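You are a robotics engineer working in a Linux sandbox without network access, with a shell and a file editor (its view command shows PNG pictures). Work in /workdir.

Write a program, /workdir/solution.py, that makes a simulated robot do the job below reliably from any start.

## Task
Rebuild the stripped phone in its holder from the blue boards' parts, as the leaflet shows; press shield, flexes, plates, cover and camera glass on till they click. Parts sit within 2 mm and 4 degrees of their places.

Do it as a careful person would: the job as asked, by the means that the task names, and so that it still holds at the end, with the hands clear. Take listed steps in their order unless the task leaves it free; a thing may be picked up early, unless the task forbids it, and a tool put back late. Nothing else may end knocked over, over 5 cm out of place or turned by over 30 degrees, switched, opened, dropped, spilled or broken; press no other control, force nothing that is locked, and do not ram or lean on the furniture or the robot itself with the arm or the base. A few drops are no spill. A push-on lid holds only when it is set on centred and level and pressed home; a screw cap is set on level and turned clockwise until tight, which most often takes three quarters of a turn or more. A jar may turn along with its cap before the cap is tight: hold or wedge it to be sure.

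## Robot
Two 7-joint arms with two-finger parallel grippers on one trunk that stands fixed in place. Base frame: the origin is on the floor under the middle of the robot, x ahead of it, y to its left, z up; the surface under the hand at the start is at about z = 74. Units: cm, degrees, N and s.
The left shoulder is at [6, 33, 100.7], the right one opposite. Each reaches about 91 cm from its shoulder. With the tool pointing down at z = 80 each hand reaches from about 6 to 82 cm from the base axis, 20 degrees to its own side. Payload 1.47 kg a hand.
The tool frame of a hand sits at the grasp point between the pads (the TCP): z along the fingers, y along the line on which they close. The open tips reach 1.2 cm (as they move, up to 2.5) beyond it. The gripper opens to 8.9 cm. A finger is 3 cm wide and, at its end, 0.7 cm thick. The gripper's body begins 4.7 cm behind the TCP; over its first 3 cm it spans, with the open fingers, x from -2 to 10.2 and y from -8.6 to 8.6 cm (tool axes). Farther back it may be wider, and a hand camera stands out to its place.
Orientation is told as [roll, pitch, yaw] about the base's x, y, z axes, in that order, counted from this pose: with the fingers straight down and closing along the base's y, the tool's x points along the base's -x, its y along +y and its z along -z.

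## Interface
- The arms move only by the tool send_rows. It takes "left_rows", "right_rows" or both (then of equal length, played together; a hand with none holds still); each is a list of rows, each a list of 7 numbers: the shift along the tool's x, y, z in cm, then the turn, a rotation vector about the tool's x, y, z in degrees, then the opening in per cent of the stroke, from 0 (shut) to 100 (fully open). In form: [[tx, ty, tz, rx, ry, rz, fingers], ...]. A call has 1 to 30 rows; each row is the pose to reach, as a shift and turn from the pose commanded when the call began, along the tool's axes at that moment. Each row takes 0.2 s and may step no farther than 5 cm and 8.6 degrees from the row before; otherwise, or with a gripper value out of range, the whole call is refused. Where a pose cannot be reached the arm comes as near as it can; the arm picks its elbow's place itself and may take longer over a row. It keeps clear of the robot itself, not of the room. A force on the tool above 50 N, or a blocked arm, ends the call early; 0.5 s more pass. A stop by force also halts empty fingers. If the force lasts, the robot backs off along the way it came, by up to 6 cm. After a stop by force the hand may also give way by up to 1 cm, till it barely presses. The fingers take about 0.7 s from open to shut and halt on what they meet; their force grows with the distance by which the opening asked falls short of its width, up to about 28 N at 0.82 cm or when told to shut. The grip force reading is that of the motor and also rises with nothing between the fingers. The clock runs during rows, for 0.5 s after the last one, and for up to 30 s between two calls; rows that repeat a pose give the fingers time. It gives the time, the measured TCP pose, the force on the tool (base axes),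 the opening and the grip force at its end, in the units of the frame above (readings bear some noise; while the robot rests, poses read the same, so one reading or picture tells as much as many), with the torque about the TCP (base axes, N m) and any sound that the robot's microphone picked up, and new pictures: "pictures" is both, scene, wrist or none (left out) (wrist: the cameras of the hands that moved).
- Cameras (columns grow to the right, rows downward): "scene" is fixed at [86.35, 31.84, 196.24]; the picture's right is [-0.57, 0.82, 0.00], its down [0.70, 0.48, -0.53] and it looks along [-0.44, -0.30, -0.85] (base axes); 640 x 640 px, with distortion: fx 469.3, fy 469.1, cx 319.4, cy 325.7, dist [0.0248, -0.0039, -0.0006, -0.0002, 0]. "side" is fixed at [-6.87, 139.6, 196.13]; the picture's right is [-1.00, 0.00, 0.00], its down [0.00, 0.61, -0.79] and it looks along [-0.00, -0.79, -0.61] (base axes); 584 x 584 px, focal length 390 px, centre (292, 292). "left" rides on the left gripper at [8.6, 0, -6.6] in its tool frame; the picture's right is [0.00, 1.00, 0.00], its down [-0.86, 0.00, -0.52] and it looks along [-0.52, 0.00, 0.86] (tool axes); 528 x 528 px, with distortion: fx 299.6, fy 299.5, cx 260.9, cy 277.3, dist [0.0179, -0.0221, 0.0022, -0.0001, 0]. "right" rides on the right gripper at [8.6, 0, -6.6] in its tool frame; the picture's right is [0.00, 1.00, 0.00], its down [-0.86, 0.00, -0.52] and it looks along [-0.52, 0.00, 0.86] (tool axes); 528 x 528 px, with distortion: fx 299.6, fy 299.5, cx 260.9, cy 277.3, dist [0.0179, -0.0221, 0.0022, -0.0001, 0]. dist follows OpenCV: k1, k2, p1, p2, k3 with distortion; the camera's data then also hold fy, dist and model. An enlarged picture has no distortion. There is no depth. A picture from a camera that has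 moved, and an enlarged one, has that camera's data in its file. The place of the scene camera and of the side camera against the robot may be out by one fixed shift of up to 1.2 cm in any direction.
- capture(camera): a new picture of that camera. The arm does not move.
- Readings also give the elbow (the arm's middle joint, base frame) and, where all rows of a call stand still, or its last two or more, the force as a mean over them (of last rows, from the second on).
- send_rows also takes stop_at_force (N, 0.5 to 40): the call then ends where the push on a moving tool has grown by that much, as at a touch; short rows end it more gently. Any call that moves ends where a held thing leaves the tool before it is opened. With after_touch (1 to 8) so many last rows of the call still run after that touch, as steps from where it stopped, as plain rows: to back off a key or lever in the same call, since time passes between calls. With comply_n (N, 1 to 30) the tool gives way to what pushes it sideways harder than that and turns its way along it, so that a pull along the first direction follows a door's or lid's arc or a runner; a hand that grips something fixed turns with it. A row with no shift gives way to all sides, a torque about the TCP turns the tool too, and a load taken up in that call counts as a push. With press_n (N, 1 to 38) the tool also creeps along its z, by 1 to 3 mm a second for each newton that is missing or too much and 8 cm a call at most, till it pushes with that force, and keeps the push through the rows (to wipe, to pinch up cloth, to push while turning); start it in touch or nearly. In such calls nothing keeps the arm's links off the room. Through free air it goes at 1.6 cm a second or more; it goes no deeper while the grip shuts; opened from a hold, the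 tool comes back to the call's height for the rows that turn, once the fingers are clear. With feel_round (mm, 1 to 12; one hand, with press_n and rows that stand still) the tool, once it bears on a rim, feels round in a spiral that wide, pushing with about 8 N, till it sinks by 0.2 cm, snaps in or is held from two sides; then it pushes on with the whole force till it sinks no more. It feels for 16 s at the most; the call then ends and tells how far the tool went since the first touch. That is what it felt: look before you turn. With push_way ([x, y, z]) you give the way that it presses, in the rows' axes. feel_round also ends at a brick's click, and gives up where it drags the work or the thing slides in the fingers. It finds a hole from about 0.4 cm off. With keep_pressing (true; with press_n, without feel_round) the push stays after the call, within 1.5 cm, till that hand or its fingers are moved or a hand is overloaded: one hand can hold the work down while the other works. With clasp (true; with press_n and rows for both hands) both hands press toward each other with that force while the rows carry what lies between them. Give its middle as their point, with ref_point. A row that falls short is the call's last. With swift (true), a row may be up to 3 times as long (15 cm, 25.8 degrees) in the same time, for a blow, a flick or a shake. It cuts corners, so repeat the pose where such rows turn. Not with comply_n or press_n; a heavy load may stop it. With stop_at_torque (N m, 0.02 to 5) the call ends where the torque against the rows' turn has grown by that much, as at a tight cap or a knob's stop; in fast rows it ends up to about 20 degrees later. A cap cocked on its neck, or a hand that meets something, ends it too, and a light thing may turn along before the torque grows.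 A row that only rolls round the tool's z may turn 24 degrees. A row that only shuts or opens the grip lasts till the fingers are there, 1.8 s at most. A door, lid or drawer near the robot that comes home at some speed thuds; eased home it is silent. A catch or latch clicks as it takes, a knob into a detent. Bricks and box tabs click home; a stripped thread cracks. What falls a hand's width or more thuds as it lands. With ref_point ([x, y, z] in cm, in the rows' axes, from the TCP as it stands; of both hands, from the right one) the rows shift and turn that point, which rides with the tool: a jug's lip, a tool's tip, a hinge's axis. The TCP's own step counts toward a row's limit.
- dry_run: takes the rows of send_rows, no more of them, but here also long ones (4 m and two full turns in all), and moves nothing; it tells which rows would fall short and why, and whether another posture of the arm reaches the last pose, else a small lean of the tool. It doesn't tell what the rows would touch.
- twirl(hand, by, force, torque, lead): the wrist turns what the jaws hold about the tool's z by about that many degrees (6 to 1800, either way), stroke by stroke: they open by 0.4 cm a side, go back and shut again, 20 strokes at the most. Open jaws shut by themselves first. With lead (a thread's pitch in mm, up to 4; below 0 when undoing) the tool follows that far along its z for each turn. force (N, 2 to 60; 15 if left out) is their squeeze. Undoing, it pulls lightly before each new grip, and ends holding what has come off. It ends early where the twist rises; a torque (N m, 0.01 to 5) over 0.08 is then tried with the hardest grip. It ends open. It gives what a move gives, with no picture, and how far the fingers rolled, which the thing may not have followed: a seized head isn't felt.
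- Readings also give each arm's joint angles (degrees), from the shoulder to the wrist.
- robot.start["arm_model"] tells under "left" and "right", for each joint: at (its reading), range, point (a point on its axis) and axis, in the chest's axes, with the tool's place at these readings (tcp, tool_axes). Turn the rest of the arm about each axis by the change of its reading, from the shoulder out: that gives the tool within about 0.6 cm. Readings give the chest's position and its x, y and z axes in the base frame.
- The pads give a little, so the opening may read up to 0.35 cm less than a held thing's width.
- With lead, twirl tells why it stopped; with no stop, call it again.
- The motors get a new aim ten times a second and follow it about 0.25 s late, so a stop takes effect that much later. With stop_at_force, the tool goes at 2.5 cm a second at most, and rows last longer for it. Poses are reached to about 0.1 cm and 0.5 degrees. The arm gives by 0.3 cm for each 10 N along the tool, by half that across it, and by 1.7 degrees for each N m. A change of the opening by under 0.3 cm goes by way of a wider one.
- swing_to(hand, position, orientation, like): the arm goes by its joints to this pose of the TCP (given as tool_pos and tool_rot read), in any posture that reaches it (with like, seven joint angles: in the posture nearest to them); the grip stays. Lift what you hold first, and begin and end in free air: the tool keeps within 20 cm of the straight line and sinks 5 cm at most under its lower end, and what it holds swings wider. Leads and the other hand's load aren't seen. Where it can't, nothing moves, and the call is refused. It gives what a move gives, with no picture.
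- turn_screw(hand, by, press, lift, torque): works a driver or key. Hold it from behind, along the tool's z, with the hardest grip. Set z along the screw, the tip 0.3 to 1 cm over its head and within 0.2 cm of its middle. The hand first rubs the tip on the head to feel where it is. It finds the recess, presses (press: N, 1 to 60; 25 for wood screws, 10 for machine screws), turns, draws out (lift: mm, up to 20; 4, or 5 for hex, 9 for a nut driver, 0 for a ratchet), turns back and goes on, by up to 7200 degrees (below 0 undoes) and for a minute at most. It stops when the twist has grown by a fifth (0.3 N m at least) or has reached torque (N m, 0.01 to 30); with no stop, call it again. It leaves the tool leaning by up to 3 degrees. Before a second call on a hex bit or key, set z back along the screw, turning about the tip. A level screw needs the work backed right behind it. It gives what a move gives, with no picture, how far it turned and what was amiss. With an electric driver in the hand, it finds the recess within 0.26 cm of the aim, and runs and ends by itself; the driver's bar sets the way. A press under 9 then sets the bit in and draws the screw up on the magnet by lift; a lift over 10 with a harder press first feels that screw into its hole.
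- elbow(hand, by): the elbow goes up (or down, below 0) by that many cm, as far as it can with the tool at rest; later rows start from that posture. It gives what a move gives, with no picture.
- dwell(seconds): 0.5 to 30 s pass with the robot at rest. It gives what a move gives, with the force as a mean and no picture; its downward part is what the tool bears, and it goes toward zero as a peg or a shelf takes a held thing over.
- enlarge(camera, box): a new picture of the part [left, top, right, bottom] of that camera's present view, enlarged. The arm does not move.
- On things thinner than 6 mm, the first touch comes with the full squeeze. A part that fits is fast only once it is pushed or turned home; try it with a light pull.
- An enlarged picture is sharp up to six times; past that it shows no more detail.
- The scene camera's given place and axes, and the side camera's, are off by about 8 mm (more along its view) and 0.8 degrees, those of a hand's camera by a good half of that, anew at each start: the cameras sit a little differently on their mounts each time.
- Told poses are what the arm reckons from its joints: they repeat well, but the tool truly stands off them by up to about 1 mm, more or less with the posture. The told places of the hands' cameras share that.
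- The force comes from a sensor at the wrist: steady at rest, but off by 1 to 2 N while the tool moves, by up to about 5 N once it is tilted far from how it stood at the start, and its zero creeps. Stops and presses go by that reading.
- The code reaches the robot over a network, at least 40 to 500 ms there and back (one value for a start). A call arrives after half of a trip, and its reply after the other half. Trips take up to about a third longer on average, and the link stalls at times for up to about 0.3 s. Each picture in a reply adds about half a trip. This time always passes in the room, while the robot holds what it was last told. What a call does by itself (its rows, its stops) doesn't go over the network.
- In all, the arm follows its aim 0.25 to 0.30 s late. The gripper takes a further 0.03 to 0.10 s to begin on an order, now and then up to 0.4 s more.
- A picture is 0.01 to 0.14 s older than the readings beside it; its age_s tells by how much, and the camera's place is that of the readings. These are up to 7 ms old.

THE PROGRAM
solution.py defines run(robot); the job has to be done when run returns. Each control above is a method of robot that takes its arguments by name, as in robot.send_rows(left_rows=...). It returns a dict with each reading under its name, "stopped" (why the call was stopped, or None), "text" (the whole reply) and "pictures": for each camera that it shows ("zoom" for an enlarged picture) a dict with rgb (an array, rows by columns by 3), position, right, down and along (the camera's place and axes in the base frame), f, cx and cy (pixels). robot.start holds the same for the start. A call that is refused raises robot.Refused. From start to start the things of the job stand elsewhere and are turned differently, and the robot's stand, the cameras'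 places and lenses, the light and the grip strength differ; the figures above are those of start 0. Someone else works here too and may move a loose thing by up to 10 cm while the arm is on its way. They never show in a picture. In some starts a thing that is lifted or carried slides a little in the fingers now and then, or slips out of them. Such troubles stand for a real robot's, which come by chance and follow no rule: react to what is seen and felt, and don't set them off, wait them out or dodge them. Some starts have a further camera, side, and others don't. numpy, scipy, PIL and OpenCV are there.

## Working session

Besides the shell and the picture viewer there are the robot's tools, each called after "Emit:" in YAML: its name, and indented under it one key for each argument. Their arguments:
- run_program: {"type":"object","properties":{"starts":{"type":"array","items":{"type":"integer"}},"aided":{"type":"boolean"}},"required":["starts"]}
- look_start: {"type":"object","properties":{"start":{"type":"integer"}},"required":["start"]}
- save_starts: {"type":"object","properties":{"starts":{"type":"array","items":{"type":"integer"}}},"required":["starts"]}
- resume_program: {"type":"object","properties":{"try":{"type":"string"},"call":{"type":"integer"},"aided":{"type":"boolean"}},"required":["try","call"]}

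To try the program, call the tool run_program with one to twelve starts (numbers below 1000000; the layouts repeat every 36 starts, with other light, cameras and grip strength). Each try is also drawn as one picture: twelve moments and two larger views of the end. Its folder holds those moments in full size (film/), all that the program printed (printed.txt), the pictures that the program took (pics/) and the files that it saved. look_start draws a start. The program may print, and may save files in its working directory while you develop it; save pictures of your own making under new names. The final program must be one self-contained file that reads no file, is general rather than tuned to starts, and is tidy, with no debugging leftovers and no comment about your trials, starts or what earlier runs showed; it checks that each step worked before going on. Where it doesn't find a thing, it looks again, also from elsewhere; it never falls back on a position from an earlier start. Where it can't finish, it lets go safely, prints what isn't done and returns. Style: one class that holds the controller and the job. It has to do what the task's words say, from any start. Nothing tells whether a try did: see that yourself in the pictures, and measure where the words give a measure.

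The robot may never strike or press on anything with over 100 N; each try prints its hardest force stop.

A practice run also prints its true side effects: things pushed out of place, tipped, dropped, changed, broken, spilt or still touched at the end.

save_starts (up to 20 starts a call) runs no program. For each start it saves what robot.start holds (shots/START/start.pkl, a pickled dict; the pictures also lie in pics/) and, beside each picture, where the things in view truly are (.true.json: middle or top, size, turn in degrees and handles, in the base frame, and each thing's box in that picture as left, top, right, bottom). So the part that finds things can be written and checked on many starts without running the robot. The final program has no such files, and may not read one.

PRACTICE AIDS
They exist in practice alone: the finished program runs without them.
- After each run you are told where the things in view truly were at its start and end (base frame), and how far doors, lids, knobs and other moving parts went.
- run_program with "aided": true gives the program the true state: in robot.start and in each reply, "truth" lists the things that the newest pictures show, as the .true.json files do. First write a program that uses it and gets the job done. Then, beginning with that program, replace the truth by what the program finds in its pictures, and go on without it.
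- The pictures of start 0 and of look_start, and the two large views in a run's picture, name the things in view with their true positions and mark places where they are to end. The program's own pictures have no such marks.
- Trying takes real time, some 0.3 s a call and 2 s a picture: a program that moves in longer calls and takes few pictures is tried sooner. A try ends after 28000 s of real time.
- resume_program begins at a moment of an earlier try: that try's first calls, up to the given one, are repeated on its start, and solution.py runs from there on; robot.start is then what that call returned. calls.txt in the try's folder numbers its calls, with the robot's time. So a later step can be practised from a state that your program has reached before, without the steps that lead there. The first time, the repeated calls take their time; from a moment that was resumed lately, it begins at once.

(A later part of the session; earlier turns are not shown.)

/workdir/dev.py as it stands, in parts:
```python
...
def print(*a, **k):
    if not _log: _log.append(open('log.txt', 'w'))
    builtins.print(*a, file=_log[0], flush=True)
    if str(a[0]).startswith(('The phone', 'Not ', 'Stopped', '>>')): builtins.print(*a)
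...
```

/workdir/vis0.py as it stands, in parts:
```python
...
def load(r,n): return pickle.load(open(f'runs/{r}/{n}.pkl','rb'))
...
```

```bash
cd /workdir && sed -n 330,860p core.py
```

```text
        slopes, span = slopes[:, free], band * grain
        strength = np.vstack([contrast(view, 12) for view in seen])
        peaks = (strength >= np.roll(strength, 1, 1)) & (strength > np.roll(strength, -1, 1)) & (abs(offsets) <= span)
        best = (peaks * strength * np.exp(-(offsets / span) ** 2)).argmax(1).clip(1, 47)
        before, peak, after = (strength[np.arange(len(best)), best + k] for k in (-1, 0, 1))
        gaps = offsets[best] + 0.25 * (before - after) / (before - 2 * peak + after - 1e-9)
        found = (abs(gaps) <= span + 0.5) & (peak > max(0.008, 3 * np.percentile(strength, 30)))
        gaps = np.where(found, gaps, 0)
        drift = between(guess, pose)[free]
        step = np.zeros(len(free))
        for _ in range(6):
            weights = found * peak / (peak + 0.03) / (1 + ((gaps - slopes @ step) / grain) ** 2)
            weights *= 150 * len(seen) / len(gaps) / grain ** 2
            step = np.linalg.solve(slopes.T * weights @ slopes + np.diag(spread[free] ** -2),
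                                   slopes.T * weights @ gaps - drift / spread[free] ** 2)
        change = np.zeros(6)
        change[free] = step
        pose = pose @ frame(*change)
    return pose, float(np.mean(found & (abs(gaps - slopes @ step) < 1.3 * grain)))


def search(shots, edges, middle, span, yaws, scale):
    """Level poses within span of middle at which an edge model matches best, as (score, pose)."""
    radius = int(np.linalg.norm(edges[:, :2], axis=1).max() * scale) + 4
    ticks = np.arange(-span * scale - radius, span * scale + radius) / scale
    ground = np.dstack(np.meshgrid(ticks, ticks, [0.0])) + middle
    field, count = np.zeros(ground.shape[:2], complex), np.zeros(ground.shape[:2])
    for shot in shots:
        pixels = project(shot, ground)
        seen = in_view(shot, pixels) & ~hidden(ground, shot.camera[:3, 3], shot.blocks)
        blur = 0.5 * shot.focal[0] / (shot.camera[2, 3] - middle[2]) / scale
        image = sample(cv2.GaussianBlur(shot.image, (0, 0), blur), pixels)
        twice = ((cv2.Sobel(image, -1, 1, 0) + 1j * cv2.Sobel(image, -1, 0, 1)) ** 2).sum(2) / 64
        size = np.sqrt(abs(twice)) + 1e-9
        field += seen * twice / (size * (size + 0.02))
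        count += seen
    field = (field / count.clip(1)).astype(np.complex64)
    inner, scores = np.s_[radius:-radius, radius:-radius], []
    for yaw in yaws:
        turned = moved(frame(rz=yaw), edges)
        cells = np.rint(turned[:, :2] * scale).astype(int) + radius
        kernel = np.zeros((2 * radius + 1,) * 2, np.complex64)
        np.add.at(kernel, (cells[:, 1], cells[:, 0]), (turned[:, 3] + 1j * turned[:, 4]) ** 2 / len(edges))
        scores.append(sum(cv2.filter2D(f(field).copy(), -1, f(kernel).copy(), borderType=cv2.BORDER_CONSTANT)
                          for f in (np.real, np.imag))[inner])
    score, turn = np.max(scores, 0), np.argmax(scores, 0)
    cells = np.argwhere(score == maximum_filter(score, scale + 1))
    cells = sorted(map(tuple, cells), key=lambda cell: -score[cell])[:30]
    return [(float(score[cell]), frame(*ground[inner][cell], rz=yaws[turn[cell]])) for cell in cells]


class PhoneBuilder:
    """Moves the arms, measures with the hand cameras and does the job."""

    def __init__(self, robot):
        self.robot = robot
        self.reading = robot.start
        usual = dict(pocket=False, clicks=False, rings=None, ends=None, twist=0, pose=None)
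        self.parts = {name: Record(name=name, **{**usual, **entry}) for name, entry in PARTS.items()}
        for part in self.parts.values():
            part.size, part.top = max(part.shapes[0][2:4]), part.shapes[0][6]
            part.edges = ring_outline(part.rings, part.top) if part.rings else outline(part.shapes)
        self.aim = {hand: self.tool(hand) for hand in SIDE}
        self.opening = dict.fromkeys(SIDE, STROKE)
        self.mount = {hand: np.linalg.inv(self.tool(hand)) @ self.camera_of(robot.start["pictures"][hand]) for hand in SIDE}
        self.phone = {}
        self.floor = {}
        self.board = {}
        self.fitted = {"phone": np.eye(4)}
        self.active = None
        self.clicked = False

    # Arms

    def tool(self, hand):
        pose = frame(*self.reading[hand + "_tool_pos"])
        turn = Rotation.from_euler("xyz", self.reading[hand + "_tool_rot"], degrees=True)
        pose[:3, :3] = turn.as_matrix() @ np.diag([-1, 1, -1])
        return pose

    def gap(self, hand):
        return self.reading[hand + "_finger_gap"]

    def tip(self, hand):
        return self.tool(hand) @ corner(self.gap(hand))

    def note(self, reply):
        self.reading = reply
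        self.clicked |= "snap" in str(reply.get("heard"))

    def move(self, hand, *legs, **options):
        """Runs legs of (tool pose, opening in cm, cm a row); tells whether the last pose was reached."""
        path, here = [], self.aim[hand]
        for target, opening, pace in legs:
            way = between(here, target)
            count = int(max(1, np.ceil(np.linalg.norm(way[:3]) / pace - 1e-6), np.ceil(np.linalg.norm(way[3:]) / 8)))
            path += [(here @ frame(*(way * k / count)), opening) for k in range(1, count + 1)]
            here = target
        for first in range(0, len(path), 30):
            chunk = path[first:first + 30]
            rows = [[*between(self.aim[hand], pose).tolist(), float(np.clip(100 * opening / STROKE, 0, 100))]
                    for pose, opening in chunk]
            self.note(self.robot.send_rows(**{hand + "_rows": rows}, **options))
            self.aim[hand], self.opening[hand] = chunk[-1]
            if self.reading["stopped"] or "out of reach" in self.reading["text"]:
                self.aim[hand] = self.tool(hand)
                return False
        return True

    def swing(self, hand, target, like):
        """Goes to a tool pose by the joints; tells whether the robot could."""
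        turn = Rotation.from_matrix(target[:3, :3] @ np.diag([-1, 1, -1])).as_euler("xyz", degrees=True)
        try:
            self.note(self.robot.swing_to(hand=hand, position=target[:3, 3].tolist(), orientation=turn.tolist(), like=list(like)))
        except self.robot.Refused:
            return False
        self.aim[hand] = self.tool(hand) if self.reading["stopped"] else target
        return not self.reading["stopped"]

    def lift(self, hand, height, opening=None, pace=0.6):
        self.move(hand, (frame(z=height) @ self.aim[hand], self.opening[hand] if opening is None else opening, pace))

    def travel(self, hand, target, opening, pace=4.9):
        """Goes over to a tool pose by way of the greater height; the last swing sheds what the rows have strayed."""
        here = self.aim[hand]
        rise = target[2, 3] - here[2, 3]
        legs = [(target, opening, pace)]
        if rise > 0.2:
            legs = [(frame(z=rise) @ here, self.opening[hand], 2), *legs]
        elif rise < -0.5:
            legs = [(frame(z=-rise) @ target, opening, pace), (target, opening, min(pace, -rise / 2))]
        if not self.move(hand, *legs):
            return False
        self.swing(hand, target, self.reading[hand + "_joint angles"])
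        return True

    def reach(self, hand, target, opening):
        """Travels with empty fingers; where the rows fall short, comes down again from the usual posture."""
        if self.travel(hand, target, opening):
            return True
        self.lift(hand, 10, pace=3)
        return self.swing(hand, frame(z=10) @ target, POSTURE) and self.travel(hand, target, opening)

    def touch(self, hand, expected, leeway):
        """Lowers the fingers gently on a surface about expected high; returns its height or None."""
        opening, tip = self.opening[hand], self.aim[hand] @ corner(self.gap(hand))
        near, beyond = (tool_for(level(tip, expected + d), self.gap(hand)) for d in (leeway, -leeway))
        if self.move(hand, (near, opening, 0.5), (beyond, opening, 0.1), stop_at_force=2):
            return None
        return self.tip(hand)[2, 3]

    def push(self, hand):
        """Presses straight down from a touch, harder while nothing has clicked, then lifts off."""
        for force in (6, 14):
            here = self.aim[hand]
            self.move(hand, *[(here, self.opening[hand], 1)] * 7, press_n=force, push_way=(-here[2, :3]).tolist(), comply_n=2)
            self.aim[hand] = self.tool(hand)
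            if self.clicked:
                break
        self.lift(hand, 1.4)
        self.aim[hand] = self.tool(hand)

    def park(self, hand):
        """Goes aside by the joints, which also brings the elbow back up."""
        rest = tool_for(frame(52, 30 * SIDE[hand], TABLE + 16, rz=-90), self.opening[hand], 31)
        self.lift(hand, max(TABLE + 10 - self.tip(hand)[2, 3], 0), pace=3)
        if not self.swing(hand, rest, POSTURE):
            self.travel(hand, rest, self.opening[hand])

    def use(self, hand):
        """Takes the other hand out of the way."""
        if self.active not in (None, hand):
            self.park(self.active)
        self.active = hand

    # Cameras

    @staticmethod
    def camera_of(picture):
        pose = frame(*picture["position"])
        pose[:3, :3] = Rotation.from_matrix(np.stack([picture[k] for k in ("right", "down", "along")], 1)).as_matrix()
        return pose

    def shot(self, hand, picture):
        tool, gap = self.tool(hand), self.gap(hand)
        length = finger_length(gap)
        blocks = [(tool @ frame(0, side * (gap / 2 + y), length - z), np.array(half)) for side in (-1, 1)
                  for y, z, half in ((0.34, 2.95, (1.58, 0.39, 3.0)), (0.9, 3.5, (0.95, 0.5, 3.0)), (0.9, 6.5, (1.9, 1.9, 2.3)))]
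        return Record(image=np.sqrt(picture["rgb"].astype(np.float32) / 255), tool=tool, blocks=blocks,
                      camera=tool @ self.mount[hand], dist=picture.get("dist", np.zeros(5)),
                      focal=np.array([picture["f"], picture.get("fy", picture["f"])]),
                      centre=np.array([picture["cx"], picture["cy"]]))

    def capture(self, hand):
        return self.shot(hand, self.robot.capture(camera=hand)["pictures"][hand])

    def look(self, hand, point, size):
        """An enlarged picture that shows a square of this size around a point."""
        lens = self.robot.start["pictures"][hand]
        x, y, z = apply(np.linalg.inv(self.tool(hand) @ self.mount[hand]), point)
        width = lens["rgb"].shape[0]
        side = int(np.clip(max(size, 8) * lens["f"] / z, width / 6, width))
        left, top = (int(np.clip(c + lens["f"] * t / z - side / 2, 0, width - side)) for c, t in ((lens["cx"], x), (lens["cy"], y)))
        reply = self.robot.enlarge(camera=hand, box=[left, top, left + side, top + side])
        return self.shot(hand, reply["pictures"]["zoom"])

    def calibrate(self, hand):
        """Finds how the camera sits on its mount from the fingers' outline."""
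        shot = self.look(hand, apply(self.tool(hand), [0, 0, 1.2]), self.gap(hand) + 4)
        shot.blocks = []
        edges = moved(np.linalg.inv(self.mount[hand]), finger_outline(self.gap(hand)))
        pose, quality = fit([shot], edges, shot.camera, (1, 1, 1, 0, 0, 0), (0.5, 0.5, 0.5, 0.1, 0.1, 0.4))
        self.mount[hand] = self.mount[hand] @ np.linalg.inv(pose) @ shot.camera
        return quality > 0.6

    def board_outline(self, hand):
        edges = [outline([BOARDS[hand]], spacing=0.4)]
        edges += [moved(frame(*part.home, PEDESTAL), outline(part.shapes[:1], spacing=0.4))
                  for part in self.parts.values() if part.hand == hand]
        return np.vstack(edges)

    def phone_outline(self):
        """The edges of the phone as far as it is built, and the boxes that hide some of them."""
        pockets = [(*part.seat[1:3], part.shapes[0][2] + POCKET_PLAY, part.shapes[0][3] + POCKET_PLAY, 0.1, 0, RIB_HEIGHT)
                   for part in self.parts.values() if part.pocket and part.name not in self.fitted]
        edges = np.vstack([outline([BEZEL], walls=True, sign=1), outline([HOLDER], spacing=0.4)]
                          + [outline([pocket], inward=True, walls=True, sign=1) for pocket in pockets])
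        length, breadth = RIM[2:4]
        walls = [(s * (length / 2 + 0.1), 0, 0.2, breadth, 0, 0, RIM[6]) for s in (-1, 1)]
        walls += [(0, s * (breadth / 2 + 0.1), length, 0.2, 0, 0, RIM[6]) for s in (-1, 1)]
        boxes = [block(np.eye(4), wall) for wall in walls]
        boxes += [block(pose, self.parts[name].shapes[0], 0.04) for name, pose in self.fitted.items() if name != "phone"]
        return edges, boxes

    def measure_phone(self, hand, blocks=(), reach=0.15, spread=(0.1, 0.1, 0.05, 0.1, 0.1, 0.2)):
        edges, boxes = self.phone_outline()
        guess = self.phone[hand]
        boxes = [(guess @ pose, half) for pose, half in boxes]
        shot = self.look(hand, guess[:3, 3], 17)
        pose, quality = fit([shot], edges, guess, (reach, reach, 0, 0, 0, 4 * reach), spread, [*boxes, *blocks])
        return pose if quality > 0.45 else guess

    # The job

    def survey(self, hand):
        """Calibrates a hand's camera and finds its board and the phone, from another place if need be."""
        yaws = np.arange(-136, -43, 2)
        for x, y, height in ((60, 18, 21), (64, 14, 27), (56, 24, 27), (64, 22, 16)):
            if not self.swing(hand, tool_for(frame(x, y * SIDE[hand], TABLE + height, rz=-90), 5, 31), POSTURE):
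                continue
            self.move(hand, (self.aim[hand], 6, 1))
            if not self.calibrate(hand):
                continue
            shot = self.capture(hand)
            for found, edges, middle, span, lies, scale in (
                    (self.board, self.board_outline(hand), (68, 18 * SIDE[hand], TABLE + PEDESTAL), 36, BOARD_THICKNESS, 4),
                    (self.phone, self.phone_outline()[0], (72, 5, TABLE + FLOOR_HEIGHT), 25, FLOOR_HEIGHT, 6)):
                _, pose = search([shot], edges, middle, span, yaws, scale)[0]
                pose, quality = fit([shot], edges, level(pose, TABLE + lies), (0.5, 0.5, 0, 0, 0, 2), (1, 1, 0, 0, 0, 3))
                if quality > 0.65:
                    found[hand] = pose
            if hand in self.board and hand in self.phone:
                return
        raise RuntimeError(f"the {hand} hand's camera does not find its board and the phone")

    def sound(self, hand, place):
        """The height at which the fingertips meet a surface that is seen at this place."""
        for _ in range(3):
            self.reach(hand, tool_for(level(place) @ frame(z=1.6), 1), 1)
            height = self.touch(hand, place[2, 3], 0.4)
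            self.lift(hand, 2, pace=1)
            if height is not None and abs(height - place[2, 3]) < 0.25:
                return height
        raise RuntimeError(f"the {hand} hand does not feel a surface where it is seen")

    def study(self, hand):
        """Takes the heights of a hand's board and of the phone's floor by touch, and measures the phone."""
        self.use(hand)
        self.board[hand][2, 3] = self.sound(hand, self.board[hand] @ frame(0, -9 if hand == "right" else -8))
        for part in self.parts.values():
            if part.hand == hand:
                part.pose = self.board[hand] @ frame(*part.home, PEDESTAL)
        self.reach(hand, tool_for(level(self.phone[hand]) @ frame(0.8, -0.3, 1.6), 1), 1)
        self.phone[hand] = self.measure_phone(hand, reach=0.4, spread=(0.5, 0.5, 0.3, 0.5, 0.5, 2))
        middle = self.phone[hand] @ frame(0.8, -0.3)
        self.floor[hand] = self.sound(hand, middle) - middle[2, 3]

    def seat_of(self, part):
        """The part's place in the phone's frame."""
        return self.fitted[part.seat[0]] @ frame(*part.seat[1:])

    def felt(self, hand, pose):
        """A pose seen in the phone, made level and set to the height at which the fingers meet it."""
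        return level(frame(z=self.floor[hand]) @ pose)

    def goal(self, part, phone):
        return self.felt(part.hand, phone @ self.seat_of(part))

    def holds(self, part):
        return abs(self.gap(part.hand) - part.width) < 0.2 and self.reading[part.hand + "_gripper_force"] > 2.5

    def view(self, part, pose):
        return self.look(part.hand, pose[:3, 3], part.size + 2.5)

    def matches(self, part, shots, place, span, turn, count):
        """Fits a part to the likeliest places within span cm and turn degrees of a place; as (pose, quality)."""
        step = np.clip(12 / part.size, 1, 8)
        yaws = yaw_of(place) + np.arange(-turn, turn, step)
        edges = outline(part.shapes) if span > 3 else part.edges
        found = search(shots, edges, place[:3, 3] + [0, 0, part.top], span, yaws, 10 if span > 3 else 20)
        return [fit(shots, edges, level(pose, place[2, 3]), (0.15, 0.15, 0, 0, 0, step), (0.3, 0.3, 0.1, 0, 0, step))
                for _, pose in found[:count]]

    def measure(self, part, place, reach, spread):
        """Measures a part that should lie at a place, or else near it; returns its pose and the fit's quality."""
        shots = [self.view(part, place)]
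        pose, quality = fit(shots, part.edges, place, reach, spread)
        if quality < 0.8:
            other, better = max(self.matches(part, shots, place, 1.5, 30, 4), key=lambda match: match[1])
            if better > quality + 0.08:
                return other, better
        return pose, quality

    def approach(self, part, place):
        """Brings the open fingers over a place and measures the part there; tells whether it is seen."""
        for _ in range(2):
            over = level(place @ frame(*part.grip), max(place[2, 3], TABLE + 1.2) + 1.6)
            if not self.reach(part.hand, tool_for(over, part.width), min(part.width + 0.7, STROKE)):
                return False
            pose, quality = self.measure(part, place, (0.5, 0.5, 0, 0, 0, 2), (1, 1, 0, 0, 0, 1))
            if quality < 0.62:
                return False
            shift, place = between(place, pose), pose
            if np.linalg.norm(shift[:2]) < 0.7 and abs(shift[5]) < 4:
                break
        part.pose = place
        return True

    def seek(self, part, middle):
        """Looks from two sides for a part that has strayed to near a point; returns likely poses, the best first."""
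        hand, shots = part.hand, []
        for side in (-4, 4):
            self.reach(hand, tool_for(frame(middle[0] - 8, middle[1] + side, TABLE + 13, rz=-90), 0, 40), 0)
            shots.append(self.look(hand, [*middle[:2], TABLE + 1], 24 + part.size))
        found = []
        for height in (0, BOARD_THICKNESS, BOARD_THICKNESS + PEDESTAL, FLOOR_HEIGHT + 0.2):
            found += self.matches(part, shots, frame(*middle[:2], TABLE + height), 12, 180, 5)
        taken = [other.pose[:2, 3] for other in self.parts.values() if other is not part and other.name not in self.fitted]
        poses = []
        for pose, quality in sorted(found, key=lambda match: -match[1]):
            if quality > 0.45 and all(np.linalg.norm(pose[:2, 3] - point) > 0.7 for point in taken):
                taken.append(pose[:2, 3])
                poses.append(pose if pose[1, 0] < 0 else pose @ frame(rz=180))
        return poses[:3]

    def locate(self, part):
        """Finds a part that is not where it was, and leaves the open fingers over it."""
        for place in (part.pose, self.board[part.hand], self.phone[part.hand]):
            if any(self.approach(part, pose) for pose in self.seek(part, place[:3, 3])):
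                return
        raise RuntimeError(f"the {part.name} is not to be found")

    def pick(self, part):
        """Lifts a part from where it was measured; returns its pose in the tool's frame, or None."""
        hand, width = part.hand, part.width
        wide, squeeze = self.opening[hand], width - 0.3 if width > 0.6 else 0
        grip = part.pose @ frame(*part.grip)
        self.move(hand, (frame(z=1) @ tool_for(grip, width), wide, 1))
        for deeper in (0, 0.09, 0.18):
            target = tool_for(frame(z=-deeper) @ grip, width)
            free = self.move(hand, (frame(z=0.3) @ target, wide, 0.35), (target, wide, 0.15), stop_at_force=3)
            if not free:
                target = tool_for(level(grip, max(self.tip(hand)[2, 3] + 0.02, grip[2, 3] - deeper)), width)
            self.move(hand, (target, wide, 1), (target, squeeze, 1))
            on_pads = self.gap(hand) > width - (0.025 if part.grip[2] < 0 else 0.06)
            if on_pads or not free or deeper > 0.1:
                break
            self.move(hand, (target, wide, 1))
        held = np.linalg.inv(self.tool(hand)) @ part.pose
        height = max(TABLE + 3 + 0.1 * part.size - part.pose[2, 3], 1 + 0.1 * part.size)
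        self.move(hand, (frame(z=0.3) @ target, squeeze, 0.3), (frame(z=height) @ target, squeeze, 0.8))
        return held if self.holds(part) else None

    def regard(self, part, held):
        """Measures how a part sits in the fingers, which centre it; returns its pose in the tool's frame, or None."""
        if not self.holds(part):
            return None
        tool, pads, pivot = self.tool(part.hand), corner(part.width), frame(*part.grip)
        guess = tool @ pads @ frame(0, *(np.linalg.inv(pads) @ held @ pivot)[1:3, 3])
        length, sag = part.shapes[0][2], 2 if part.width < 0.6 else 0
        pose, quality = fit([self.view(part, tool @ held)], moved(np.linalg.inv(pivot), part.edges), guess,
                            (0, 0.5, 0, 0, 0, 0.3 * length + 2 * part.twist),
                            (0.005 + 0.004 * part.twist, 0.3, 0, sag, sag / 5, 0.06 * length + part.twist))
        return np.linalg.inv(tool) @ (pose if quality > 0.5 else guess) @ np.linalg.inv(pivot)

    def release(self, part, target):
        hand, squeeze, ajar = part.hand, self.opening[part.hand], part.width + 0.4
        self.move(hand, (frame(z=0.4) @ target, squeeze, 0.4), (target, squeeze, 0.2))
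        self.move(hand, (target, ajar, 1), (frame(z=1.0) @ target, ajar, 0.5), (frame(z=1.3) @ target, min(ajar + 1.5, STROKE), 1))

    def place(self, part, held):
        """Carries a part to its seat and lets it go; tells whether it got there."""
        hand = part.hand
        hover = 1.2 - part.shapes[0][5] - 0.6 * self.seat_of(part)[2, 3]
        self.travel(hand, frame(z=hover) @ self.goal(part, self.phone[hand]) @ np.linalg.inv(held), self.opening[hand], 3)
        part.pose = level(self.tool(hand) @ held, part.pose[2, 3])
        held = self.regard(part, held)
        if held is None:
            return False
        phone = self.measure_phone(hand, [block(self.tool(hand) @ held, part.shapes[0], 0.05)])
        drop = max(part.clear - (np.linalg.inv(held) @ corner(part.width))[2, 3], 0.02)
        self.release(part, self.goal(part, phone) @ frame(0, DRAG * part.width, drop) @ np.linalg.inv(held))
        return True

    def inspect(self, part):
        """Measures a part in the phone; returns its pose in its seat's frame, or None."""
        seat = self.measure_phone(part.hand) @ self.seat_of(part)
        turn = 1.5 if part.pocket else 5
        pose, quality = self.measure(part, seat @ frame(z=0.1 * part.clicks), (0.3, 0.3, 0, 0, 0, turn),
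                                     (0.2, 0.2, 0.006 * part.size, 0, 0, turn))
        offset = level(np.linalg.inv(seat) @ pose, 0)
        part.pose = self.felt(part.hand, seat @ offset)
        return offset if quality > 0.6 else None

    def feel(self, part, spot):
        """Sets the shut fingertips on a spot of a part; returns how proud it stands, or None."""
        place = part.pose @ frame(*spot)
        self.reach(part.hand, tool_for(frame(z=1) @ place, 0.1), 0.1)
        height = self.touch(part.hand, place[2, 3] + 0.15, 0.4)
        return None if height is None else height - place[2, 3]

    def slide(self, part, offset):
        """Draws a part toward its seat under a fingertip."""
        hand = part.hand
        spot = max(part.ends or part.spots, key=lambda point: np.linalg.norm(apply(offset, point) - point))
        way = part.pose[:3, :3] @ (spot - apply(offset, spot))
        if self.feel(part, spot) is not None:
            down = frame(z=-0.1) @ self.aim[hand]
            way *= 1 + (0.08 if part.pocket else 0.02) / np.linalg.norm(way)
            self.move(hand, (down, 0.1, 1), (down, 0.1, 1), *[(frame(*way) @ down, 0.1, 0.1)] * 3)
        self.lift(hand, 1.3)
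        self.lift(hand, 0, opening=STROKE)

    def press(self, part):
        """Feels whether a part lies flat, and presses it if it has to click; tells whether it is home."""
        for spot in part.spots:
            proud = self.feel(part, spot)
            if part.clicks and proud is not None and -0.15 < proud < 0.25:
                self.push(part.hand)
            else:
                self.lift(part.hand, 1.3)
        return self.clicked if part.clicks else proud is not None and -0.1 < proud < 0.13

    def settle(self, part):
        """Checks a part that was let go over its seat and brings it home; tells whether it is."""
        half = np.array([*part.shapes[0][2:4], 0]) / 2
        corners = half * [[1, 1, 0], [1, -1, 0], [-1, 1, 0], [-1, -1, 0]]
        for attempt in range(6):
            offset = self.inspect(part)
            if offset is None:
                if not self.clicked:
                    return False
                offset = np.eye(4)
            stray = abs(apply(offset, corners) - corners).max()
            if self.clicked or stray < (0.075 if part.pocket else 0.13) + 0.01 * attempt:
                if self.press(part):
                    self.fitted[part.name] = self.seat_of(part) @ offset
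                    return True
            elif stray > 1 or abs(yaw_of(offset)) > 12:
                return False
            self.slide(part, offset)
        return False

    def fit_part(self, part):
        """Picks, places and checks a part, and fetches it again where it goes astray."""
        self.use(part.hand)
        self.clicked, in_sight = False, True
        for _ in range(6):
            if not (in_sight and self.approach(part, part.pose)):
                self.locate(part)
            held = self.pick(part)
            in_sight = held is None or self.place(part, held)
            if held is not None and in_sight and self.settle(part):
                return
        raise RuntimeError(f"the {part.name} does not go home")

    def prepare(self):
        for hand in SIDE:
            self.survey(hand)
        self.active = "left"
        for hand in ("right", "left"):
            self.study(hand)

    def work(self):
        try:
            self.prepare()
            for part in self.parts.values():
                self.fit_part(part)
        except (RuntimeError, self.robot.Refused) as trouble:
            print("Stopped:", trouble)
        if self.active:
            self.park(self.active)
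        missing = [name for name in self.parts if name not in self.fitted]
        print("Not fitted: " + ", ".join(missing) if missing else "The phone is rebuilt.")


def run(robot):
    PhoneBuilder(robot).work()
```

```bash
cd /workdir && cat dev.py mk.py m0.py ed.py sm.py arm.py; ls runs; ls runs/023_* | head -50
```

```text
# ---------------- debugging harness ----------------
import pickle, base64, time, zlib
np.set_printoptions(suppress=True, linewidth=200, precision=3)
import builtins
_log = []
def print(*a, **k):
    if not _log: _log.append(open('log.txt', 'w'))
    builtins.print(*a, file=_log[0], flush=True)
    if str(a[0]).startswith(('The phone', 'Not ', 'Stopped', '>>')): builtins.print(*a)
_fit = fit; _n = [0]; TAG = ['']
def overlay(shot, edges, pose, blocks):
    im = np.ascontiguousarray((shot.image ** 1.5 * 255).astype('u1')[..., ::-1])
    v = sight(shot, edges, pose, blocks)
    im = cv2.resize(im, None, fx=2, fy=2, interpolation=cv2.INTER_CUBIC)
    for p in v.pixels: cv2.circle(im, tuple(np.rint((p * 2 + .5) * 16).astype(int)), 20, (0, 0, 255), -1, cv2.LINE_AA, 4)
    return im
def fit(shots, edges, guess, reach, spread, blocks=()):
    pose, q = _fit(shots, edges, guess, reach, spread, blocks); _n[0] += 1
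    name = f'f{_n[0]:03d}_{TAG[0]}'
    print(f'  fit {name} q={q:.2f} d={between(guess, pose)} at {pose[:3,3]} {yaw_of(pose):.2f}')
    cv2.imwrite(name + '.jpg', np.hstack([overlay(s, edges, pose, blocks) for s in shots]), [1, 88])
    ss = [{**vars(s), 'image': np.rint(s.image ** 2 * 255).astype('u1')} for s in shots]
    pickle.dump((ss, edges, guess, reach, spread, blocks, pose, q), open(name + '.pkl', 'wb'))
    return pose, q
USUAL = ('t:', 'left_', 'right_', 'chest', 'left joints allow', 'right joints allow', 'stopped in')
class Spy:
    def __init__(s, robot, n=0): s._r = robot; s.start = robot.start; s.Refused = robot.Refused; s.n = n
    def __getattr__(s, k):
        f = getattr(s._r, k)
        def g(**kw):
            r = f(**kw); s.n += 1
            if k in ('capture', 'enlarge'): return r
            h = kw.get('hand') or ('left' if 'left_rows' in kw else 'right')
            o = Record(reading=r); T = PhoneBuilder.tool(o, h) @ corner(r[h + '_finger_gap'])
            e = between(level(T), T)[3:5]
            print(f"#{s.n} t{r['t']} {h[0]} tip {T[:3,3]} yaw {yaw_of(T):.1f} tilt {e.round(1)} gap {r[h+'_finger_gap']} {r[h+'_gripper_force']}N F {r[h+'_ft_force']} E {np.rint(r[h+'_elbow']).astype(int)} J {np.rint(r[h+'_joint angles']).astype(int)}", str(r['stopped'] or '')[:75], *[l[:260] for l in r['text'].split('\n') if l and not l.strip().startswith(USUAL+('hardest','stops so')) and 'joints allow' not in l])
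            return r
        return g
KEEP = ('aim', 'opening', 'mount', 'correction', 'phone', 'floor', 'board', 'fitted', 'active')
class Dev(PhoneBuilder):
    def __init__(s, robot):
        st = pickle.loads(zlib.decompress(base64.b64decode(STATE))) if STATE else None
        spy = Spy(robot, st['n'] if st else 0)
        if st: spy.start = {**robot.start, 'pictures': {h: {**p, 'rgb': np.zeros((528, 528, 3), 'u1')} for h, p in st['lens'].items()}}
        super().__init__(spy)
        if st:
            for k, v in st['vars'].items(): setattr(s, k, v)
            for n, p in st['poses'].items(): s.parts[n].pose = p
    def save(s, name):
        st = dict(n=s.robot.n, vars={k: v for k, v in vars(s).items() if k not in ('robot', 'reading', 'parts')}, poses={n: p.pose for n, p in s.parts.items()},
                  lens={h: {k: v for k, v in s.robot.start['pictures'][h].items() if k != 'rgb'} for h in SIDE})
        pickle.dump(st, open(f'state_{s.robot.n:03d}.pkl', 'wb')); print(f'== {name}: state {s.robot.n} t={s.reading["t"]}')
    def fit_part(s, part):
        s.save(part.name); TAG[0] = part.name.replace(' ', '_'); return super().fit_part(part)
    def inspect(s, part, *a, **k):
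        r = super().inspect(part, *a, **k); print('RESULT', part.name, None if r is None else between(np.eye(4), r)[[0, 1, 5]]); return r
    def feel(s, part, *a, **k):
        r = super().feel(part, *a, **k); print('HEIGHT', part.name, r if r is None else round(r, 3)); return r
    def slide(s, part, *a, **k):
        print('SLIDE', part.name); return super().slide(part, *a, **k)
    def pick(s, part, *a, **k):
        r = super().pick(part, *a, **k); print('GRIP', part.name, None if r is None else (np.linalg.inv(r) @ corner(part.width))[:3, 3]); return r
    def seek(s, part, middle):
        r = super().seek(part, middle); print('SEEK', part.name, middle, [(p[:3, 3].round(2).tolist(), round(yaw_of(p))) for p in r]); return r
    def release(s, part, target):
        print('TARGET', (target @ corner(part.width))[:3, 3]); return super().release(part, target)
    def snap(s, hand, point, size, name):
        sh = s.look(hand, point, size); cv2.imwrite(name + '.png', (sh.image ** 1.5 * 255).astype('u1')[..., ::-1]); return sh
# python3 mk.py            -> final program
# python3 mk.py main.py [state.pkl] -> debug build with that run()
import sys,base64,zlib
s=open('core.py').read()
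if len(sys.argv)>1:
    st=base64.b64encode(zlib.compress(open(sys.argv[2],'rb').read())).decode() if len(sys.argv)>2 else ''
    s+=f'\nSTATE={st!r}\n'+open('dev.py').read()+'\n'+open(sys.argv[1]).read()
open('solution.py','w').write(s); compile(s,'solution.py','exec')
def run(robot):
    b=Dev(robot); b.work(); b.save('end')
# tiny edit helper: rep(old,new), method(name,text)
import re
S={'s':open('/workdir/core.py').read()}
def rep(a,b):
    assert S['s'].count(a)==1,(S['s'].count(a),a); S['s']=S['s'].replace(a,b)
def method(name,text,indent='    '):
    s=S['s']; m=re.search(r'^'+indent+r'def '+name+r'\(',s,re.M); assert m,name
    e=re.compile(r'^\n+(?=('+indent+r'(def |# |@))|def |class )',re.M).search(s,m.end())
    S['s']=s[:m.start()]+(text.strip('\n')+'\n' if text else '')+s[e.start()+(0 if text else 1):]
def save(): open('/workdir/core.py','w').write(S['s']); compile(S['s'],'core','exec')
import sys,re
for d in sys.argv[1:]:
    print('#####',d); line=''
    for l in open(d+('/log.txt' if __import__('os').path.exists(d+'/log.txt') else '/printed.txt')):
        l=l.rstrip()
        if l.startswith('=='): print(line); line=l[3:].split(':')[0][:10].ljust(10)+' '+l.split()[-2]
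        elif l.startswith('  fit'): line+=' q'+re.search(r'q=(\S+)',l)[1][-3:].replace('.00','1')
        elif l.startswith('RESULT'): line+=' R'+(re.sub(r'\s+',' ',l[l.index('['):]) if '[' in l else 'None')
        elif l.startswith('HEIGHT'): line+=' H'+l.split()[-1]
        elif l.startswith('GRIP') and 'None' in l: line+=' NOGRIP'
        elif l.startswith('#'):
            if 'snap' in l: line+=' SNAP'
            for k in ('thud','left the tool','out of reach','blocked','crack'):
                if k in l: line+=' !'+k+l.split()[0]
            if 'stopped' in l and 'changed by' not in l: line+=' !STOP'+l.split()[0]
        elif not l.startswith(('GRIP','TARGET')): line+=' <'+l[:50]+'>'
    print(line)
import pickle,numpy as np
from scipy.spatial.transform import Rotation as Rot
from scipy.optimize import least_squares
np.set_printoptions(suppress=True,linewidth=200)
S=pickle.load(open('/workdir/shots/0/start.pkl','rb'))
def fk(h,q):
    m=S['arm_model'][h]; T=np.eye(4)
    for a,p,ax,v in zip(m['at'],m['point'],m['axis'],q):
        R=Rot.from_rotvec(np.array(ax)/np.linalg.norm(ax)*(v-a),degrees=True).as_matrix(); A=np.eye(4); A[:3,:3]=R; A[:3,3]=p-R@p; T=T@A
    E=np.eye(4); E[:3,:3]=Rot.from_matrix(np.array(m['tool_axes']).T).as_matrix(); E[:3,3]=m['tcp']; T=T@E; T[2,3]+=100.7; return T
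def tool(head,lean): return Rot.from_euler('ZY',[head,-lean],degrees=True).as_matrix()@np.diag([1.,-1,-1])
def ik(h,p,R,like):
    like=np.array(like,float)
    def f(q):
        T=fk(h,q); return np.r_[T[:3,3]-p,Rot.from_matrix(T[:3,:3]@R.T).as_rotvec(degrees=True),1e-3*(q-like)*[1,1,3,1,.3,1,.3]]
    s=least_squares(f,like); return s.x,np.abs(s.fun[:6]).max()
if __name__=='__main__':
  for lean in (33,45):
    for h,P in (('left',[(68,15,100,0),(50,30,78,0),(52,12,78,10),(58,22,78,0),(65,30,78,0),(86,20,78,0),(67,16,78,0),(77,-7,78,0),(67,-7,78,0)]),('right',[(68,-15,100,0),(47,-12,78,0),(55,-8,78,-26),(55,-33,78,24),(64,-30,78,0),(84,-8,78,-14),(67,4,78,0),(77,17,78,0),(74,12,78,0)])):
        for x,y,z,head in P:
            q,e=ik(h,np.array([x,y,z]),tool(head,lean),[20 if h=='left' else -20,20,0,100,0,40,0]); print(lean,h,(x,y,z,head),q.round(),round(e,2))
003_start0
004_start0
005_start0
006_start0
007_start0
008_start0
009_start0
010_start0
011_start32
012_start0
013_start0
014_start0
015_start0
016_start0
017_start0
018_start0
019_start15
019_start3
019_start33
020_start3
021_start1
021_start10
021_start11
021_start12
021_start13
021_start2
021_start4
021_start5
021_start6
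021_start7
021_start8
021_start9
022_start14
022_start16
022_start17
022_start18
022_start19
022_start20
023_start21
023_start22
023_start23
023_start24
023_start25
023_start26
023_start27
023_start28
023_start29
023_start30
023_start31
023_start34
runs/023_start21:
calls.txt
f001_.jpg
f001_.pkl
f002_.jpg
f002_.pkl
f003_.jpg
f003_.pkl
f004_.jpg
f004_.pkl
f005_.jpg
f005_.pkl
f006_.jpg
f006_.pkl
f007_.jpg
f007_.pkl
f008_.jpg
f008_.pkl
f009_main_board.jpg
f009_main_board.pkl
f010_main_board.jpg
f010_main_board.pkl
f011_main_board.jpg
f011_main_board.pkl
f012_main_board.jpg
f012_main_board.pkl
f013_main_board.jpg
f013_main_board.pkl
f014_dock_board.jpg
f014_dock_board.pkl
f015_dock_board.jpg
f015_dock_board.pkl
f016_dock_board.jpg
f016_dock_board.pkl
f017_dock_board.jpg
f017_dock_board.pkl
f018_dock_board.jpg
f018_dock_board.pkl
f019_front_camera.jpg
f019_front_camera.pkl
f020_front_camera.jpg
f020_front_camera.pkl
f021_front_camera.jpg
f021_front_camera.pkl
f022_front_camera.jpg
f022_front_camera.pkl
f023_front_camera.jpg
f023_front_camera.pkl
f024_ear_speaker.jpg
f024_ear_speaker.pkl
```

```bash
cd /workdir && python3 -c "
import pickle
s=pickle.load(open('shots/0/start.pkl','rb'))
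print(s.keys())
import pprint
pprint.pprint(s['arm_model'])
for k in s:
    if k not in('pictures','arm_model','text','truth'): print(k,s[k])
"; cat m_drop.py drops.py
```

```text
dict_keys(['stopped', 'text', 't', 'left_tool_pos', 'left_tool_rot', 'left_ft_force', 'left_wrist_torque', 'left_finger_gap', 'left_gripper_force', 'left_joint angles', 'left_elbow', 'right_tool_pos', 'right_tool_rot', 'right_ft_force', 'right_wrist_torque', 'right_finger_gap', 'right_gripper_force', 'right_joint angles', 'right_elbow', 'chest position', 'chest axes', 'pictures', 'arm_model'])
{'left': {'at': [39.42, -15.28, -13.96, 115.84, -3.72, 79.0, -153.38],
          'axis': [[0.0, 0.0, -1.0],
                   [0.635, 0.7725, 0.0],
                   [0.2036, -0.1674, -0.9646],
                   [0.4365, 0.8974, -0.0636],
                   [-0.8775, 0.4403, 0.1902],
                   [0.4485, 0.8938, 0.0001],
                   [-0.0007, 0.0002, 1.0]],
          'point': [[6.0, 33.0, 0.0],
                    [6.0, 33.0, 0.0],
                    [0.03, 37.9, 28.26],
                    [4.63, 35.76, 29.61],
                    [36.23, 20.47, 30.68],
                    [36.23, 20.47, 30.68],
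                    [43.03, 17.06, 20.99]],
          'range': [[-175.0, 175.0],
                    [-116.0, 118.0],
                    [-175.0, 175.0],
                    [-3.0, 181.0],
                    [-175.0, 175.0],
                    [-95.0, 178.0],
                    [-175.0, 175.0]],
          'slides': [False, False, False, False, False, False, False],
          'tcp': [43.04, 17.06, 6.01],
          'tool_axes': [[-1.0, 0.0005, -0.0007],
                        [0.0005, 1.0, -0.0002],
                        [0.0007, -0.0002, -1.0]]},
 'right': {'at': [79.59, -33.66, -46.6, 122.71, -24.0, 82.57, -138.47],
           'axis': [[0.0, 0.0, 1.0],
                    [-0.9835, 0.1808, 0.0],
                    [-0.1002, -0.5452, 0.8323],
                    [-0.5665, 0.719, 0.4027],
                    [0.7424, 0.6573, -0.1293],
                    [-0.663, 0.7487, -0.0006],
                    [0.0004, -0.0005, -1.0]],
           'point': [[6.0, -33.0, 0.0],
                     [6.0, -33.0, 0.0],
                     [3.06, -48.97, 24.39],
                     [7.36, -46.71, 26.39],
                     [35.56, -25.95, 28.98],
                     [35.56, -25.95, 28.98],
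                     [41.25, -20.91, 19.28]],
           'range': [[-175.0, 175.0],
                     [-116.0, 118.0],
                     [-175.0, 175.0],
                     [-3.0, 181.0],
                     [-175.0, 175.0],
                     [-95.0, 178.0],
                     [-175.0, 175.0]],
           'slides': [False, False, False, False, False, False, False],
           'tcp': [41.26, -20.92, 4.3],
           'tool_axes': [[-1.0, 0.0002, -0.0004],
                         [0.0002, 1.0, -0.0005],
                         [0.0004, -0.0005, -1.0]]}}
stopped None
t 0.0
left_tool_pos [43.01, 17.05, 106.71]
left_tool_rot [0.0, 0.0, 0.0]
left_ft_force [0.0, 0.0, 0.0]
left_wrist_torque [0.0, 0.0, 0.0]
left_finger_gap 8.88
left_gripper_force 0.0
left_joint angles [39.4, -15.3, -14.0, 115.8, -3.7, 79.0, -153.4]
left_elbow [4.6, 35.81, 130.28]
right_tool_pos [41.26, -20.93, 105.0]
right_tool_rot [0.0, 0.0, 0.0]
right_ft_force [0.0, 0.0, 0.0]
right_wrist_torque [0.0, 0.0, 0.0]
right_finger_gap 8.88
right_gripper_force 0.1
right_joint angles [79.6, -33.7, -46.6, 122.7, -24.0, 82.6, -138.5]
right_elbow [7.31, -46.71, 127.1]
chest position [-0.0, 0.01, 100.71]
chest axes [[1.0, -0.0002, 0.0], [0.0002, 1.0, 0.0], [0.0, 0.0, 1.0]]
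def run(robot):
    b=Dev(robot); b.prepare()
    rng=np.random.default_rng(int(abs(robot.start['left_tool_pos'][0]*1000+robot.start['right_tool_pos'][1]*77)))
    names=[n for n in b.parts if b.parts[n].hand=='left']+[n for n in b.parts if b.parts[n].hand=='right']
    for name in names:
        part=b.parts[name]; hand=part.hand; TAG[0]=name.replace(' ','_'); b.use(hand)
        if not b.approach(part,part.pose): print('skip',name); continue
        ref=b.view(part,part.pose); home=part.pose.copy()
        held=b.pick(part,0)
        if held is None: continue
        seat=b.phone[hand]@(frame(*part.seat[1:]) if part.seat[0]=='phone' else frame(*b.parts[part.seat[0]].seat[1:])@frame(*part.seat[1:]))
        target=level(seat,76.95)@np.linalg.inv(held); here=b.aim[hand]; way=between(here,target); L=np.linalg.norm(way[:3])
        kind=rng.random(); n=int(np.ceil(L/3)); sq=b.opening[hand]
        if kind<0.4:
            d=rng.uniform(0.2,0.6)*max(part.shapes[0][2],1.2)+0.1; p=here@frame(*way*d/L)
            b.move(hand,(p,sq,3),(p,sq,3),(p,part.width+0.4,3),(p,part.width+0.4,3))
        else:
            k=int(rng.integers(1,n+1))
            b.move(hand,*[(here@frame(*way*min(i,n)/n),sq if i<k else part.width+0.4,3.5) for i in range(1,min(k+1,n)+2)])
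        last=b.tool(hand)@held
        b.lift(hand,4,pace=2); shots=[]; truths=[]
        for side in (-6,6):
            b.reach(hand,tool_for(frame(last[0,3]-8,last[1,3]+side,TABLE+8,rz=-90),0,31),0)
            shots.append(b.look(hand,[*last[:2,3],TABLE+1],12+part.size))
            truths.append(b.reading.get('truth'))
        r=b.robot.capture(camera=hand)
        pk=lambda s:{**vars(s),'image':np.rint(s.image**2*255).astype('u1')}
        pickle.dump(dict(name=name,shots=[pk(s) for s in shots],ref=pk(ref),home=home,last=last,kind=kind,truth=r.get('truth'),phone=b.phone[hand],board=b.board[hand],poses={n:p.pose for n,p in b.parts.items()}),open(f'drop_{TAG[0]}.pkl','wb'))
    b.park(b.active)
exec(open('/workdir/off.py').read())
def loaddrop(f):
    d=pickle.load(open(f,'rb')); un=lambda s:Record(**{**s,'image':np.sqrt(s['image'].astype('f4')/255)})
    d['shots']=[un(s) for s in d['shots']]; d['ref']=un(d['ref']); d['tag']=f.split('_start')[1].split('/')[0]+' '+SHORT[d['name']]
    key={'main board':'main board','dock board':'dock board','battery':'slim battery','dock plate':'dock cover','board plate':'board cover'}.get(d['name'],d['name'])
    d['true']=next((t for t in d['truth'] if key in t['name']),None) if isinstance(d['truth'],list) else None
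    return d
FILES=[f for n in PARTS for f in sorted(glob.glob('/workdir/runs/022_*/drop_'+n.replace(' ','_')+'.pkl'))]
```

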